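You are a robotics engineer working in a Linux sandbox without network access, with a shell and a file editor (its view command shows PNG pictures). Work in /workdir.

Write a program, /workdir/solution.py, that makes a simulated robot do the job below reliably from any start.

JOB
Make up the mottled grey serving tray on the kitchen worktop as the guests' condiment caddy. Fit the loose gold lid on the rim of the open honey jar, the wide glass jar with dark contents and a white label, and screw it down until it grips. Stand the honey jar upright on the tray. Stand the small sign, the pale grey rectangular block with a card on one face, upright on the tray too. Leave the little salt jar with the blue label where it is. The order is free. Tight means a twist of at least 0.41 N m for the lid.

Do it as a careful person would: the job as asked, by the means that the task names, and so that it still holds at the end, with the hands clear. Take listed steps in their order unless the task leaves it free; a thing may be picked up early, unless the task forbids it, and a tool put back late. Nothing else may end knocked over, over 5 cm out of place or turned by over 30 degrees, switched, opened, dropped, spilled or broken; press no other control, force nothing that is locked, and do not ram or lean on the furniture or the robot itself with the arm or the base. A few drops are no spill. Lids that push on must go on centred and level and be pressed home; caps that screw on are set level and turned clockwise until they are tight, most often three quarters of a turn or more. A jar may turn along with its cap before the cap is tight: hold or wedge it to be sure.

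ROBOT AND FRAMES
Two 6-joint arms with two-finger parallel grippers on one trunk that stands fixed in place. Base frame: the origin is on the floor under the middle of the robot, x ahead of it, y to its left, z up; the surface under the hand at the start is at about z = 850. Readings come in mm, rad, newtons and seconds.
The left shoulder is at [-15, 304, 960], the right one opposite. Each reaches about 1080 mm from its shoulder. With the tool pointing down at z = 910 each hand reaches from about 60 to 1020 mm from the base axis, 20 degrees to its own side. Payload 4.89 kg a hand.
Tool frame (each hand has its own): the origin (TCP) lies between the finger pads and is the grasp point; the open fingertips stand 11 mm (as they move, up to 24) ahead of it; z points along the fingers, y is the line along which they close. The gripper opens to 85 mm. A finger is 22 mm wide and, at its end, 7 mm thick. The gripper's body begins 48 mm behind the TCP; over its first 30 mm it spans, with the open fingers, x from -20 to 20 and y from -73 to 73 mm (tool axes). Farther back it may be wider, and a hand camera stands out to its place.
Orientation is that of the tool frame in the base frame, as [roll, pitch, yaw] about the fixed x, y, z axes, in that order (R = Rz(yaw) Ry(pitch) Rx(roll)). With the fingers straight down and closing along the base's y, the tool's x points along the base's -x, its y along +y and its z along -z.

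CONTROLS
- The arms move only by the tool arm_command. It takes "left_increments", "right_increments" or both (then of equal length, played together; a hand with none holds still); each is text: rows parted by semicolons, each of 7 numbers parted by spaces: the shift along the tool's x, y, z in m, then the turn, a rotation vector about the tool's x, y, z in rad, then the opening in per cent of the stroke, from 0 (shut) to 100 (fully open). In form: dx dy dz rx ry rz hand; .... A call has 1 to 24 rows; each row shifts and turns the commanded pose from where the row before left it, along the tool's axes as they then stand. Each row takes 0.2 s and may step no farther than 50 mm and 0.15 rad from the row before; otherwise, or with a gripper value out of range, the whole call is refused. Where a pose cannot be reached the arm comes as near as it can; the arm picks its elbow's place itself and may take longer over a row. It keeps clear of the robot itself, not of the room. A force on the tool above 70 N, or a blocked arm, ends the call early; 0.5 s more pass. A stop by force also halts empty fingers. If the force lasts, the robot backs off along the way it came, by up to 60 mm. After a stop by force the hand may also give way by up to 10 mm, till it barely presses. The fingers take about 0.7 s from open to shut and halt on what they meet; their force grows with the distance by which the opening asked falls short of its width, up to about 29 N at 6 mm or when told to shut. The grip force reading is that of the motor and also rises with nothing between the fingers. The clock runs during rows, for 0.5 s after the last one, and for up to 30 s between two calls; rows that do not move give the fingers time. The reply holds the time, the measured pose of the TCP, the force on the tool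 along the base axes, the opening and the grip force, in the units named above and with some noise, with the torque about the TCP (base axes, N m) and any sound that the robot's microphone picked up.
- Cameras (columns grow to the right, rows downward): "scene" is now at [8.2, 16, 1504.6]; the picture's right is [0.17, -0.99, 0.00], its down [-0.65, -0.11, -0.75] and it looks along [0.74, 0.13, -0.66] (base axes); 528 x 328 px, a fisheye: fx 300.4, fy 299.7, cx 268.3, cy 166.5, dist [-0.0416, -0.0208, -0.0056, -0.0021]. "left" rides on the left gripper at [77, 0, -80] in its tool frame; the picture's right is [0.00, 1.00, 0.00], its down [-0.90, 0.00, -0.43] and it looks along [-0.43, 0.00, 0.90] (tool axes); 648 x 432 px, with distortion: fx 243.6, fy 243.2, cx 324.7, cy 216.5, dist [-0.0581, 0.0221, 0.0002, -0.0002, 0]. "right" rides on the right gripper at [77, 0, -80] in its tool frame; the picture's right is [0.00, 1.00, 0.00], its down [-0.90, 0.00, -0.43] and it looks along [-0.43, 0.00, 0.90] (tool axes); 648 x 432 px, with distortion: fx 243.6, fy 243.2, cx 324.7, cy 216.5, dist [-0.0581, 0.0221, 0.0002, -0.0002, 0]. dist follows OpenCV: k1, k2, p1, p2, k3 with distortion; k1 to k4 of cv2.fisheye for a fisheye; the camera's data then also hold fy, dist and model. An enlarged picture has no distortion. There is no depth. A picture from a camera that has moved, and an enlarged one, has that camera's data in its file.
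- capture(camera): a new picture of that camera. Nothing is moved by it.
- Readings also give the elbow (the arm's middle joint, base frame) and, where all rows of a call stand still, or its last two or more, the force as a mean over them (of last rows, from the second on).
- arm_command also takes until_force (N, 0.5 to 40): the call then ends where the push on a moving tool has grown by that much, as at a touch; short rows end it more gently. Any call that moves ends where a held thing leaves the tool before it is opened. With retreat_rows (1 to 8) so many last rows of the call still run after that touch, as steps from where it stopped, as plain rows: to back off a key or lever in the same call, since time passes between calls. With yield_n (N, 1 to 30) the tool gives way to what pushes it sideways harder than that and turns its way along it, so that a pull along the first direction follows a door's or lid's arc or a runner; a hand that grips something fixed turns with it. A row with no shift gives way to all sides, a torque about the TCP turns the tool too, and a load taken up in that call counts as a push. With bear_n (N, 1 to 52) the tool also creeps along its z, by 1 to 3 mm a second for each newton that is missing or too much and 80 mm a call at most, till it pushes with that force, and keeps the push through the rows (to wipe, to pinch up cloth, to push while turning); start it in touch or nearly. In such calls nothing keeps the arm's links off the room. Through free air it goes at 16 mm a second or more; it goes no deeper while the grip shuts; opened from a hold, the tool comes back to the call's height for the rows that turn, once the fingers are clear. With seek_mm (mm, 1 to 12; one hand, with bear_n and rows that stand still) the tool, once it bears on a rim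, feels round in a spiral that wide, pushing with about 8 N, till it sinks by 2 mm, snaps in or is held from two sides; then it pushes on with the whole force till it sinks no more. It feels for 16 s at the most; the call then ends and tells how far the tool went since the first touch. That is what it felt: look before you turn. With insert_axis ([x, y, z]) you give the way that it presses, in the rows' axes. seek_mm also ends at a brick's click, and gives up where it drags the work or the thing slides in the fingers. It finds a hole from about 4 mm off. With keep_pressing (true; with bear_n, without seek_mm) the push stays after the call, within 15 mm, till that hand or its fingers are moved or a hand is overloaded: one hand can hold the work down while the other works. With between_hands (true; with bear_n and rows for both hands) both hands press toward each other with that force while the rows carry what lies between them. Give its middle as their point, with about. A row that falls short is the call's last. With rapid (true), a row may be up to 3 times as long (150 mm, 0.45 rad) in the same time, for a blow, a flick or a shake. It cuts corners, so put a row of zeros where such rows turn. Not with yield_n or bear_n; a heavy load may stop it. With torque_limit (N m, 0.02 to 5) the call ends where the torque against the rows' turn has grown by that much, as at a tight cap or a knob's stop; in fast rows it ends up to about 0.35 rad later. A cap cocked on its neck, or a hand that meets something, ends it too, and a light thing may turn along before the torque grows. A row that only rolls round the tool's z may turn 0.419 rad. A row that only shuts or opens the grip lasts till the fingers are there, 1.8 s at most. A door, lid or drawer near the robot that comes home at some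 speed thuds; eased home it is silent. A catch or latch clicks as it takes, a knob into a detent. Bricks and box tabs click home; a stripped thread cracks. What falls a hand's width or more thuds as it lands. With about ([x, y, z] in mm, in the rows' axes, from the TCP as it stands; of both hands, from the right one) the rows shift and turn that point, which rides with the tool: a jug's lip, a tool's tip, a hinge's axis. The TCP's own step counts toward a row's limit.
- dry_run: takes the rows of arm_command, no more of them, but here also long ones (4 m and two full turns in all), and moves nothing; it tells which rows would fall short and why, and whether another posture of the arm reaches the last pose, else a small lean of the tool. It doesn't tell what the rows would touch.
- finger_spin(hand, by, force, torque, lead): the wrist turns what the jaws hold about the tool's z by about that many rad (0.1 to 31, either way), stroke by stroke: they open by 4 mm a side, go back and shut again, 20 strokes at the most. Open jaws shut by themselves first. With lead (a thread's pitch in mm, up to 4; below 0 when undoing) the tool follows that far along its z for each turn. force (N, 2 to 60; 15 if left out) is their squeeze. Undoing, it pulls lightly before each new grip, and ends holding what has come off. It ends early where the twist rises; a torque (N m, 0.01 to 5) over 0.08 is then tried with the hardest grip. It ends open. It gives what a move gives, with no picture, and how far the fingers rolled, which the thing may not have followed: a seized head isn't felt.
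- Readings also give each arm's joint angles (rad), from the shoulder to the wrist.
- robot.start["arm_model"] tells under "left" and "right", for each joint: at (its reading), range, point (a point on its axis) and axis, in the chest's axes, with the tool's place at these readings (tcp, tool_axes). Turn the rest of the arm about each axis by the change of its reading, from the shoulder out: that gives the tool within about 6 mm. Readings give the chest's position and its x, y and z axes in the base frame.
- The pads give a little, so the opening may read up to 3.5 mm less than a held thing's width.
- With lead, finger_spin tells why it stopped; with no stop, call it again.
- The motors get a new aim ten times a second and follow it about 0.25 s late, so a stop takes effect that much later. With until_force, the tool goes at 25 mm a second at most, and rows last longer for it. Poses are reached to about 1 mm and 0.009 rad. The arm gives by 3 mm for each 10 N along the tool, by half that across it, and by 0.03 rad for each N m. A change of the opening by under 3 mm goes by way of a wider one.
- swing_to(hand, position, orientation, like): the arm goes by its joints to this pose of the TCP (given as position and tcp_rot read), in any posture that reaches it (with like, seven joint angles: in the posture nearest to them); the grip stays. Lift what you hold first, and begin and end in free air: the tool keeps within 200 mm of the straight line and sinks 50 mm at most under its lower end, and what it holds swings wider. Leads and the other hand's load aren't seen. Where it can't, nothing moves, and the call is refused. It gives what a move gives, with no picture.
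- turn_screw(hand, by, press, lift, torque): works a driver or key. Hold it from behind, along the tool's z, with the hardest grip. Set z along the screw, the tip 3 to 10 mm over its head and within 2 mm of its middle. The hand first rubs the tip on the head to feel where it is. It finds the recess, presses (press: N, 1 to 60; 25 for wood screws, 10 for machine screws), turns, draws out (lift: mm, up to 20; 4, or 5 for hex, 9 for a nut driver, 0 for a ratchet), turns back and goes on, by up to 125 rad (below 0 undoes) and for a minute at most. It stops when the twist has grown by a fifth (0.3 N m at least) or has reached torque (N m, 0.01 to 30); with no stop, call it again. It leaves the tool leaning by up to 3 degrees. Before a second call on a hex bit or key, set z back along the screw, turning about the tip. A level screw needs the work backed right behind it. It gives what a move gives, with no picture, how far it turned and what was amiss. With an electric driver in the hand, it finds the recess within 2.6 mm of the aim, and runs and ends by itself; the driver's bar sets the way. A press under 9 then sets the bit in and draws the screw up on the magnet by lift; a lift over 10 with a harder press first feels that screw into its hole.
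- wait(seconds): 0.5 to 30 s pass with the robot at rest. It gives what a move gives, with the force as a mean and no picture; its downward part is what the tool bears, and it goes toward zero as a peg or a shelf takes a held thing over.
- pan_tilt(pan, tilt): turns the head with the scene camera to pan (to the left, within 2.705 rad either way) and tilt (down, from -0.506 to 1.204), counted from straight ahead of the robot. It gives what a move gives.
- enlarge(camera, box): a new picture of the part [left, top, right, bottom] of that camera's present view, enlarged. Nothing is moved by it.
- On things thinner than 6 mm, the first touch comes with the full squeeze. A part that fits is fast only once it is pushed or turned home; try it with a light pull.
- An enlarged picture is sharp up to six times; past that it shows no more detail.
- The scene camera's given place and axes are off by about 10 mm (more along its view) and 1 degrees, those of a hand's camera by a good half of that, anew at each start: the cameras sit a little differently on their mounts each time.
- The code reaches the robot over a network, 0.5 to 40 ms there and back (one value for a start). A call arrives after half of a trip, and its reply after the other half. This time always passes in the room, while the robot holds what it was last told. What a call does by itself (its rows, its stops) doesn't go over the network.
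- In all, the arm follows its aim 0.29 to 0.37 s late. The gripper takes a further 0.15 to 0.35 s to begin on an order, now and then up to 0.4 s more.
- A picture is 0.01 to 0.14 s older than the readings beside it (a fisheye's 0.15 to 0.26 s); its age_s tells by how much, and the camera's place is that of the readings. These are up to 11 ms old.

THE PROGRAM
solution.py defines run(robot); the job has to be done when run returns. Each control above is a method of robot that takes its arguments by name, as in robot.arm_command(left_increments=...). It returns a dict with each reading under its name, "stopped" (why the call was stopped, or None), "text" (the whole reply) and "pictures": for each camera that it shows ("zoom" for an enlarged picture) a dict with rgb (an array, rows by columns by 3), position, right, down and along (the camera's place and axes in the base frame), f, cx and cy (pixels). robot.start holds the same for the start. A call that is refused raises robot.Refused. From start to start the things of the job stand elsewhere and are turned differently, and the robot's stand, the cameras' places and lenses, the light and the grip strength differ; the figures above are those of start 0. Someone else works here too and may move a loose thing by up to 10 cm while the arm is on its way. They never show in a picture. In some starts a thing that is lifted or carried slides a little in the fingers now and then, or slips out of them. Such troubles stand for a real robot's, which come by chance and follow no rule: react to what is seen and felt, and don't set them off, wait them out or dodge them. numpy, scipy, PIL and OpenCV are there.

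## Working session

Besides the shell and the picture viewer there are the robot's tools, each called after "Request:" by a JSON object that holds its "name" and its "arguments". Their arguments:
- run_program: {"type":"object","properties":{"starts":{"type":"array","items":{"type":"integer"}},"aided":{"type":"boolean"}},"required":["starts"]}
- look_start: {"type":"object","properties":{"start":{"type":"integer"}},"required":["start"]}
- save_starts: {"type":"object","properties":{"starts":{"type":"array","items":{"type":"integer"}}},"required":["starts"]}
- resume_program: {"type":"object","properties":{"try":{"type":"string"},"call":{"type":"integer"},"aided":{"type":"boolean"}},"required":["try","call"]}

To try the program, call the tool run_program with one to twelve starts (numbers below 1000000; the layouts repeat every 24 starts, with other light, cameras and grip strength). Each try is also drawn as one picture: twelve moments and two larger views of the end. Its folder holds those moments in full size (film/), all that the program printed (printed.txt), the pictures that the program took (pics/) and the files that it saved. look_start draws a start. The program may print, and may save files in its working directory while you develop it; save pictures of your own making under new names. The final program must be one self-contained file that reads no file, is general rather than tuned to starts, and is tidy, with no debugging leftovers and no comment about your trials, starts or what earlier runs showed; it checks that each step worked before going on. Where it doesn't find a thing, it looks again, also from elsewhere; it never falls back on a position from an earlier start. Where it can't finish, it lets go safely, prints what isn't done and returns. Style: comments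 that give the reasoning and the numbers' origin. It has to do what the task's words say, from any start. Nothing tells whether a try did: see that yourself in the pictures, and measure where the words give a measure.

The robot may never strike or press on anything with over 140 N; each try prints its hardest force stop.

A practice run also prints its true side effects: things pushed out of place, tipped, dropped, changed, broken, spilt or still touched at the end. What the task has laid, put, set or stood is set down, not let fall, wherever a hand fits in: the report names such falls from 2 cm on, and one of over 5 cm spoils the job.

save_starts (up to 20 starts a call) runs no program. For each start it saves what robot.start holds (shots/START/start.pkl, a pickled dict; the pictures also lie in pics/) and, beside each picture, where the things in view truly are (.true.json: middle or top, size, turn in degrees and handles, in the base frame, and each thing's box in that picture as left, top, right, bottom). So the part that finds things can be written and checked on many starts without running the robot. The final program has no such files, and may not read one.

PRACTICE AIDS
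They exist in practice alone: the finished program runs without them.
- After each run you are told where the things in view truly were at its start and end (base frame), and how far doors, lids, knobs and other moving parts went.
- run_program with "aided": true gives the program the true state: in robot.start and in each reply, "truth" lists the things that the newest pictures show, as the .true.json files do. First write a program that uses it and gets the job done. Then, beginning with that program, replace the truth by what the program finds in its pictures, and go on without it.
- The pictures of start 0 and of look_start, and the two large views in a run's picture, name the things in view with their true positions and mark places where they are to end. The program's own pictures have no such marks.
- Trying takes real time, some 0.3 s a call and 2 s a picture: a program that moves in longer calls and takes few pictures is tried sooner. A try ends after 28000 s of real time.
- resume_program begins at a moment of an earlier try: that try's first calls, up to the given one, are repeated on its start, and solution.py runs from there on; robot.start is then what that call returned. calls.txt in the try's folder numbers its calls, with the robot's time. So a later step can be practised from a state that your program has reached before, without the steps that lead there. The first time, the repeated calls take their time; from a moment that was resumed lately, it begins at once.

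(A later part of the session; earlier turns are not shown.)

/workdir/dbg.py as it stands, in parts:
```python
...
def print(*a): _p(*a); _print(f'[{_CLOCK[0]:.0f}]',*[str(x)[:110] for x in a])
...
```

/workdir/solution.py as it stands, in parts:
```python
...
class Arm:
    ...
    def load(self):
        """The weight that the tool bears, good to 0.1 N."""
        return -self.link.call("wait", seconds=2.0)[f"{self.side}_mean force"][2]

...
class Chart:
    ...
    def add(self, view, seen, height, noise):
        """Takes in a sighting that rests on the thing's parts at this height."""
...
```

View /workdir/runs/026_start125/film.png

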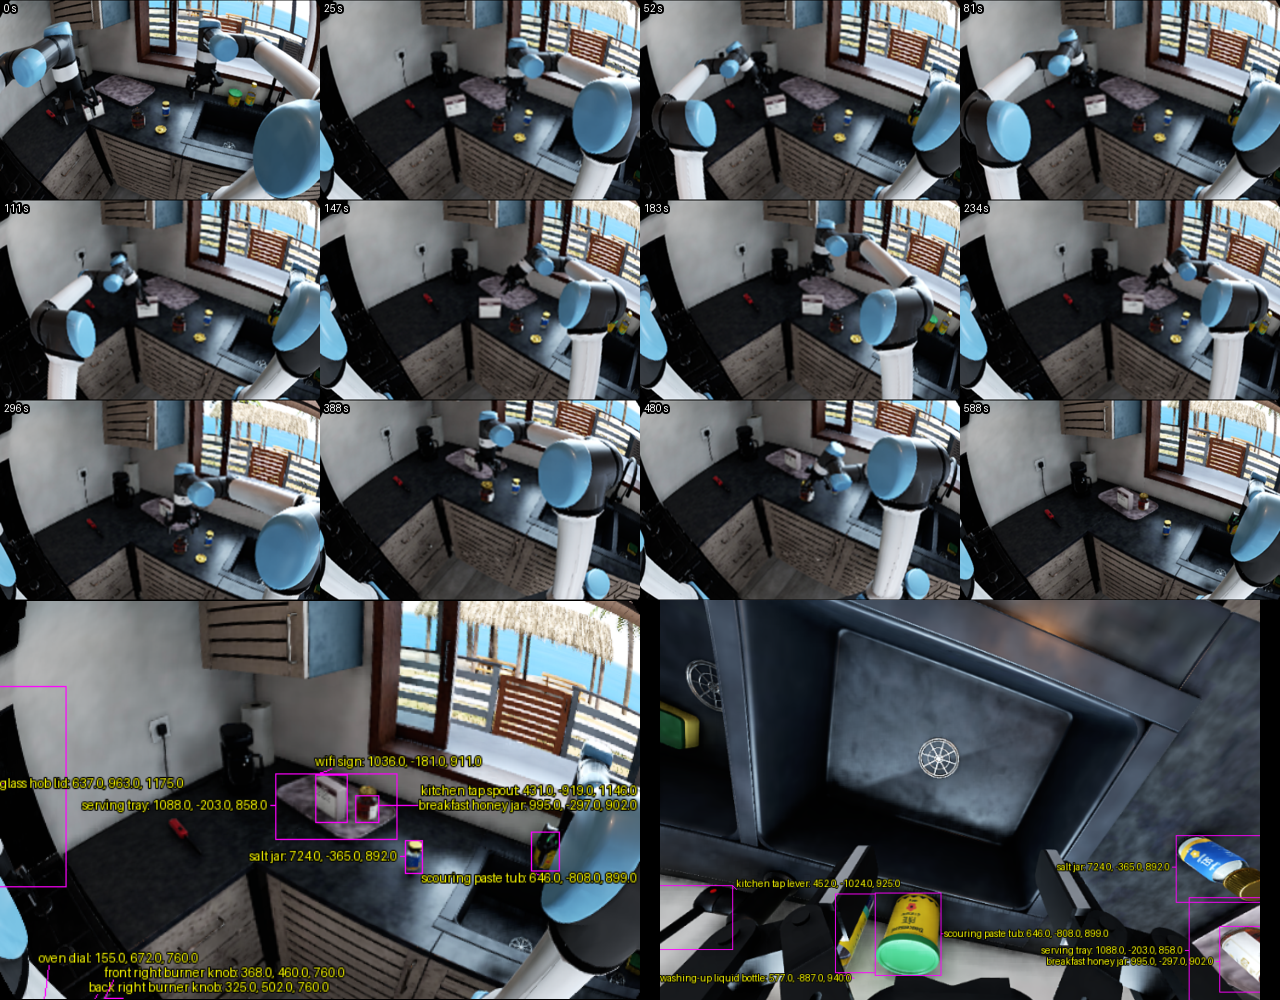

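```bash
cd /workdir && sed -n 1500,1625p solution.py; sed -n 1822,1874p solution.py
```

```text
                self.calibrated.add(arm)

    # ------------------------------------------------------------------------ handling

    def close_on(self, arm, pose, width, approach=APPROACH):
        """Comes in along the fingers and shuts them on something that wide."""
        arm.go(backed(pose, approach), pace=GENTLE, within=1.5)
        if arm.move(pose, pace=SLOW, until_force=TOUCH):
            raise Setback(f"the {arm.side} hand met something on its way in")
        if np.linalg.norm(arm.pose[:3] - pose[:3]) > 0.8:
            arm.go(pose, pace=CREEP)
        arm.fingers(0)
        if not arm.holds(width):
            raise Setback(f"the {arm.side} fingers shut to {arm.gap:.0f} mm, not {width:.0f}")

    def take(self, grip, thing, pose, approach=APPROACH):
        """Grips a thing, which from then on is in the hand and not on the chart."""
        self.eyes.seen_close.discard(grip.kind)
        self.close_on(grip.arm, pose, grip.width, approach)
        # The fingers centre the thing between them; along the pads it stays where it stood.
        self.refuge = grip.arm.pose
        offset = self.refuge[:3] - thing.foot
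        self.eyes.grip = replace(grip, height=offset[2], ahead=offset @ level(self.refuge[3]))
        self.chart.known.discard(grip.kind)

    def check_grip(self):
        grip = self.eyes.grip
        if not grip.arm.holds(grip.width):
            raise Setback(f"the {grip.kind} has slipped out of the fingers")

    def over_flat(self):
        """Whether the held thing could be stood right where it is."""
        return self.planner.margin(self.eyes.grip.held().outline) > 8

    def convey(self, way, idle):
        """Carries the held thing along a way in short legs, feeling for its weight after each."""
        grip, arm = self.eyes.grip, self.eyes.grip.arm
        arm.go(way[0], pace=GENTLE)
        for a, b in zip(way, way[1:]):
            for pose in np.linspace(a, b, int(np.linalg.norm(b[:3] - a[:3]) / LEG) + 2)[1:]:
                # So light a push may be the sensor's noise; what is in the way stops the hand twice.
                for _ in range(2):
                    stopped = arm.move(pose, pace=SLOW, until_force=NUDGE)
                    self.check_grip()
                    if not stopped:
                        break
                if stopped or np.linalg.norm(arm.pose[:3] - pose[:3]) > 8:
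                    raise Setback(f"the {grip.kind} was held up on its way")
                if grip.kind in WEIGHT and arm.load() - idle < WEIGHT[grip.kind] / 2:
                    raise Setback(f"the {grip.kind} has sunk in the fingers")
                if self.over_flat():
                    self.refuge = arm.pose

    def touch_down(self):
        """Lowers the held thing until it stands. It may hang lower than it was gripped."""
        grip, arm = self.eyes.grip, self.eyes.grip.arm
        for height, pace in ((WORKTOP + LIFT, SLOW), (WORKTOP - 8, CREEP)):
            drop = grip.held().z - height
            if drop > 3 and arm.move(shifted(arm.pose, -drop * UP), pace=pace, until_force=TOUCH):
                return
        raise Setback(f"nothing took the weight of the {grip.kind}")

    def let_go(self):
        """Opens the hand from a thing that stands, and puts it back on the chart."""
        grip, self.eyes.grip = self.eyes.grip, None
        if grip.kind != "lid":      # the lid may lie on the jar, so it is searched for anew
            self.chart.place(grip.held(), 4.0)
        self.leave(grip.arm, grip.letting_go())

    def reach_for(self, kind, plan):
        """Brings a hand before a thing, and plans anew for what it sees there. plan(grip) gives a Carry."""
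        carry = plan(None)
        for _ in range(4):
            arm, before = carry.grip.arm, carry.pick
            if kind == "jar":       # it leaves only 7 mm to each open finger
                self.calibrate(arm)
            self.travel(arm, backed(before, APPROACH))
            self.look(arm, kind)
            try:
                carry = plan(carry.grip)
            except NoPlan:
                carry = plan(None)
            if (carry.grip.arm is arm and np.linalg.norm(carry.pick[:3] - before[:3]) < 12
                    and np.abs(wrap(carry.pick[3:] - before[3:])).max() < 0.15):
                return carry
        raise Setback(f"the {kind} does not hold still")

    def still_free(self, carry):
        """Whether a carry can end as planned; the tray or another thing may have been moved."""
        grip, arm = carry.grip, carry.grip.arm
        standing = grip.thing(carry.down)
        return (self.planner.margin(standing.outline) > TRAY_RIM - 6
                and self.chart.ground(standing) == round(standing.z)
                and arm.passes([arm.pose, carry.down], self.obstacles(arm), grip.laden()))

    def carry(self, kind, goal):
        """Stands a thing at a goal. goal() is asked anew after each look, as things may be moved."""
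        carry = self.reach_for(kind, lambda grip: self.planner.carry(kind, goal(), grip))
        grip, arm = carry.grip, carry.grip.arm
        idle = arm.load()
        self.take(grip, self.chart[kind], carry.pick)
        for _ in range(3):
            self.convey(carry.way, idle)
            self.eyes.follow(self.eyes.view(arm.side))
            self.eyes.follow(self.eyes.head_view(carry.down[:3]))
            self.check_grip()
            if self.still_free(carry):
                break
            carry = self.planner.carry(kind, goal(), grip, arm.pose)
        else:
            raise Setback(f"the place for the {kind} does not stay free")
        self.touch_down()
        self.let_go()
        self.look(arm, kind)

    def shift(self, kind, suits):
        """Stands a thing somewhere else on the worktop, where a step can be done."""
        self.unfit.append(self.chart[kind].foot)

        def goal():
            feet = self.planner.worktop_feet(list(self.stood.values()))
            return Goal(feet[np.linalg.norm(feet[:, None] - self.unfit, axis=-1).min(1) > 25], suits)
        self.carry(kind, goal)

    # ------------------------------------------------------------------------ the steps

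        """Empties the hands and takes both away; one that is hemmed in tries again after the other."""
        grip, steps = self.eyes.grip, []
        if grip and grip.arm.gap < 5:
            # What has fallen may stand right beside the fingers, so they stay shut until they are clear.
            self.eyes.grip = None
            steps = [partial(self.leave, grip.arm, 0.0)]
        elif grip:
            steps = [self.turn_back, self.touch_down, self.let_go]
        arms = sorted(self.arms, key=lambda arm: arm.flipped)
        steps += [partial(step, arm) for step in (self.leave, self.rest, self.rest) for arm in arms]
        for step in steps:
            try:
                step()
            except Setback as setback:
                print(f"Setback: {setback}.")

    def last_look(self):
        """Checks the finished tray with the hands away; what has been moved counts as undone again."""
        for arm in self.arms:
            self.rest(arm)
        self.eyes.follow(self.eyes.head_view(self.chart["tray"].foot))


def run(robot):
    """Does the first step that is still open, until none is or each has failed too often."""
    job = Job(robot)
    setbacks, fewest = Counter(), len(job.undone())
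    for _ in range(6 * TRIES):
        steps = job.undone()
        choices = [words for words, step in steps.items() if step and setbacks[words] < TRIES]
        if not choices:
            break
        words = choices[0]
        try:
            if job.eyes.missing():
                job.survey()
            job.close_in()
            if words in job.undone():   # what was stood in a setback may prove to stand well
                steps[words]()
            if len(job.undone()) < fewest:
                fewest = len(job.undone())
                setbacks.clear()    # with one more thing out of the way, what has failed may work
            if not job.undone():
                job.last_look()
        except Setback as setback:
            print(f"Setback: {setback}.")
            setbacks[words] += 1
            job.make_safe()
    job.make_safe()
    if job.undone():
        print(f"Not done: {'; '.join(job.undone())}.")
    else:
        print(f"Done; the lid was tightened to {job.twist:.2f} N m.")
```

```bash
cd /workdir && sed -n 40,190p runs/026_start125/calls.txt | awk '{printf "%s | ", $0} NR%5==0 {print ""}'; cat runs/026_start125/printed.txt
```

```text
40 81.4 s wait | 41 81.4 s capture | 42 86.2 s arm_command | 43 87.2 s wait | 44 87.2 s capture | 
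45 90.9 s wait | 46 92.0 s arm_command | 47 97.2 s arm_command | 48 99.1 s arm_command | 49 100.2 s arm_command | 
50 102.0 s arm_command | 51 104.5 s wait | 52 106.6 s arm_command | 53 109.1 s wait | 54 111.2 s arm_command | 
55 113.7 s wait | 56 115.7 s arm_command | 57 118.2 s wait | 58 119.2 s wait | 59 119.2 s capture | 
60 120.5 s pan_tilt | 61 121.5 s wait | 62 121.5 s enlarge | 63 124.4 s arm_command | 64 125.7 s arm_command | 
65 127.8 s arm_command | 66 129.0 s arm_command | 67 130.0 s wait | 68 130.0 s capture | 69 138.6 s arm_command | 
70 143.1 s arm_command | 71 144.1 s wait | 72 144.1 s capture | 73 147.3 s wait | 74 148.4 s arm_command | 
75 149.4 s arm_command | 76 154.5 s arm_command | 77 155.6 s arm_command | 78 157.9 s arm_command | 79 159.0 s arm_command | 
80 160.0 s arm_command | 81 161.9 s arm_command | 82 164.4 s wait | 83 165.6 s arm_command | 84 167.0 s arm_command | 
85 168.3 s arm_command | 86 169.6 s arm_command | 87 171.6 s arm_command | 88 172.9 s arm_command | 89 173.8 s arm_command | 
90 174.6 s arm_command | 91 178.7 s arm_command | 92 183.2 s arm_command | 93 184.2 s wait | 94 184.2 s capture | 
95 190.2 s arm_command | 96 191.2 s wait | 97 191.2 s capture | 98 194.5 s wait | 99 195.5 s arm_command | 
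100 200.8 s arm_command | 101 203.1 s arm_command | 102 204.2 s arm_command | 103 206.3 s arm_command | 104 207.4 s arm_command | 
105 208.8 s arm_command | 106 210.0 s arm_command | 107 212.1 s arm_command | 108 213.3 s arm_command | 109 214.2 s arm_command | 
110 215.1 s arm_command | 111 219.2 s arm_command | 112 223.5 s arm_command | 113 224.5 s wait | 114 224.5 s capture | 
115 229.7 s arm_command | 116 230.7 s wait | 117 230.7 s capture | 118 234.0 s wait | 119 235.1 s arm_command | 
120 240.4 s arm_command | 121 241.5 s arm_command | 122 243.8 s arm_command | 123 245.1 s arm_command | 124 247.2 s arm_command | 
125 249.7 s wait | 126 251.8 s arm_command | 127 254.3 s wait | 128 256.3 s arm_command | 129 258.8 s wait | 
130 260.9 s arm_command | 131 263.4 s wait | 132 265.5 s arm_command | 133 268.0 s wait | 134 270.1 s arm_command | 
135 272.6 s wait | 136 274.6 s arm_command | 137 277.1 s wait | 138 278.1 s wait | 139 278.1 s capture | 
140 279.3 s pan_tilt | 141 280.3 s wait | 142 280.4 s enlarge | 143 283.1 s arm_command | 144 284.4 s arm_command | 
145 286.5 s arm_command | 146 287.9 s arm_command | 147 288.9 s wait | 148 288.9 s capture | 149 290.9 s arm_command | 
150 295.6 s arm_command | 151 296.6 s wait | 152 296.6 s capture | 153 299.1 s arm_command | 154 300.1 s wait | 
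155 300.1 s capture | 156 301.9 s arm_command | 157 304.2 s arm_command | 158 305.7 s arm_command | 159 306.7 s wait | 
160 306.7 s capture | 161 308.1 s arm_command | 162 311.7 s arm_command | 163 313.0 s arm_command | 164 315.1 s arm_command | 
165 316.6 s arm_command | 166 318.6 s arm_command | 167 320.7 s arm_command | 168 322.8 s arm_command | 169 324.8 s arm_command | 
170 326.9 s arm_command | 171 329.0 s arm_command | 172 331.1 s arm_command | 173 333.1 s arm_command | 174 334.8 s arm_command | 
175 335.9 s arm_command | 176 337.9 s arm_command | 177 340.0 s arm_command | 178 342.1 s arm_command | 179 344.1 s arm_command | 
180 346.0 s arm_command | 181 348.1 s arm_command | 182 349.2 s pan_tilt | 183 350.2 s wait | 184 350.2 s enlarge | 
185 352.1 s arm_command | 186 353.5 s arm_command | 187 354.6 s arm_command | 188 355.7 s arm_command | 189 356.7 s wait | 
190 356.7 s capture | Setback: the sign was held up on its way.
Setback: the sign was held up on its way.
Setback: the sign was held up on its way.
Setback: the jar was held up on its way.
Done; the lid was tightened to 0.60 N m.
```

```bash
cd /workdir && python3 - <<'EOF'
import json,glob,numpy as np
sz={}
for f in glob.glob('shots/*/pics/*.true.json')+glob.glob('shots/*/*.true.json'):
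    d=json.load(open(f))
    items=d if isinstance(d,list) else d.get('things',d.get('truth',[]))
    for t in items:
        n=t.get('name') or t.get('what')
        if n in('serving tray','wifi sign','breakfast honey jar'): sz.setdefault(n,set()).add(tuple(t['size']))
print(sz)
# start: jar xy, tray xy + turn, sign xy + turn  (true end state reported by run 026)
E={124:((945,-390),(1042,-329,143),(1025,-278,-135)),125:((995,-297),(1088,-203,-57),(1036,-181,-150)),
126:((974,-288),(1069,-229,-47),(1069,-208,-15)),127:((1007,-263),(1073,-145,132),(1024,-164,165)),
128:((819,-446),(901,-428,134),(938,-370,0)),129:((991,-282),(1044,-177,-49),(1006,-150,-135)),
130:((849,-370),(953,-319,-42),(953,-274,15)),131:((941,-353),(1024,-308,138),(1027,-244,-135)),
132:((958,-415),(1013,-396,140),(1048,-310,30)),133:((817,703),(850,613,3),(840,526,135)),
134:((884,-308),(969,-241,-52),(949,-200,30)),135:((1034,-310),(1088,-184,-42),(1041,-210,-15))}
T=np.array(list(sz['serving tray'])[0][:2])/2;S=np.array(list(sz['wifi sign'])[0][:2])/2;J=list(sz['breakfast honey jar'])[0][0]/2
R=lambda a:np.array([[np.cos(np.radians(a)),-np.sin(np.radians(a))],[np.sin(np.radians(a)),np.cos(np.radians(a))]])
for k,(j,t,s) in E.items():
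    loc=lambda p:(np.atleast_2d(p)-t[:2])@R(t[2])
    mj=(T-abs(loc(np.array(j)))).min()-J
    c=np.array([[1,1],[1,-1],[-1,1],[-1,-1]])*S@R(s[2]).T+s[:2]
    ms=(T-abs(loc(c))).min()
    q=abs((np.array(j)-s[:2])@R(s[2]))-S
    print(k,'jar margin %.0f  sign margin %.0f  gap %.0f'%(mj,ms,np.linalg.norm(np.maximum(q,0))-J))
EOF
md5sum solution.py runs/025_start112/solution.py runs/026_start135/solution.py; python3 -m py_compile solution.py && echo compiles; grep -n "^import\|^from" solution.py; grep -niE "start [0-9]|trial|earlier run|runs? showed|todo" solution.py; grep -h "Setback" runs/02[56]_start*/printed.txt | sort | uniq -c; grep -l Setback runs/02[56]_start*/printed.txt; grep -h Done runs/02[56]_start*/printed.txt | sort | sed -n '1p;$p'
```

```text
{'breakfast honey jar': {(70.0, 70.0, 96.0)}, 'serving tray': {(260.0, 420.0, 16.0)}, 'wifi sign': {(120.0, 40.0, 115.0)}}
124 jar margin 54  sign margin 58  gap 41
125 jar margin 46  sign margin 60  gap 34
126 jar margin 65  sign margin 53  gap 48
127 jar margin 47  sign margin 50  gap 45
128 jar margin 51  sign margin 58  gap 46
129 jar margin 51  sign margin 61  gap 42
130 jar margin 52  sign margin 50  gap 45
131 jar margin 63  sign margin 66  gap 43
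132 jar margin 65  sign margin 58  gap 40
133 jar margin 67  sign margin 60  gap 86
134 jar margin 67  sign margin 57  gap 30
135 jar margin 45  sign margin 50  gap 43
3d376a79bf40d897a4c7af082b1afda5  solution.py
3d376a79bf40d897a4c7af082b1afda5  runs/025_start112/solution.py
3d376a79bf40d897a4c7af082b1afda5  runs/026_start135/solution.py
compiles
13:from collections import Counter
14:from contextlib import suppress
15:from dataclasses import dataclass, replace
16:from functools import partial
18:import cv2
19:import numpy as np
20:from scipy.spatial.transform import Rotation
      1 Setback: the jar was held up on its way.
      1 Setback: the lid has slipped out of the fingers.
      1 Setback: the sign has sunk in the fingers.
      6 Setback: the sign was held up on its way.
runs/025_start114/printed.txt
runs/025_start116/printed.txt
runs/025_start117/printed.txt
runs/026_start125/printed.txt
runs/026_start130/printed.txt
Done; the lid was tightened to 0.56 N m.
Done; the lid was tightened to 0.70 N m.
```

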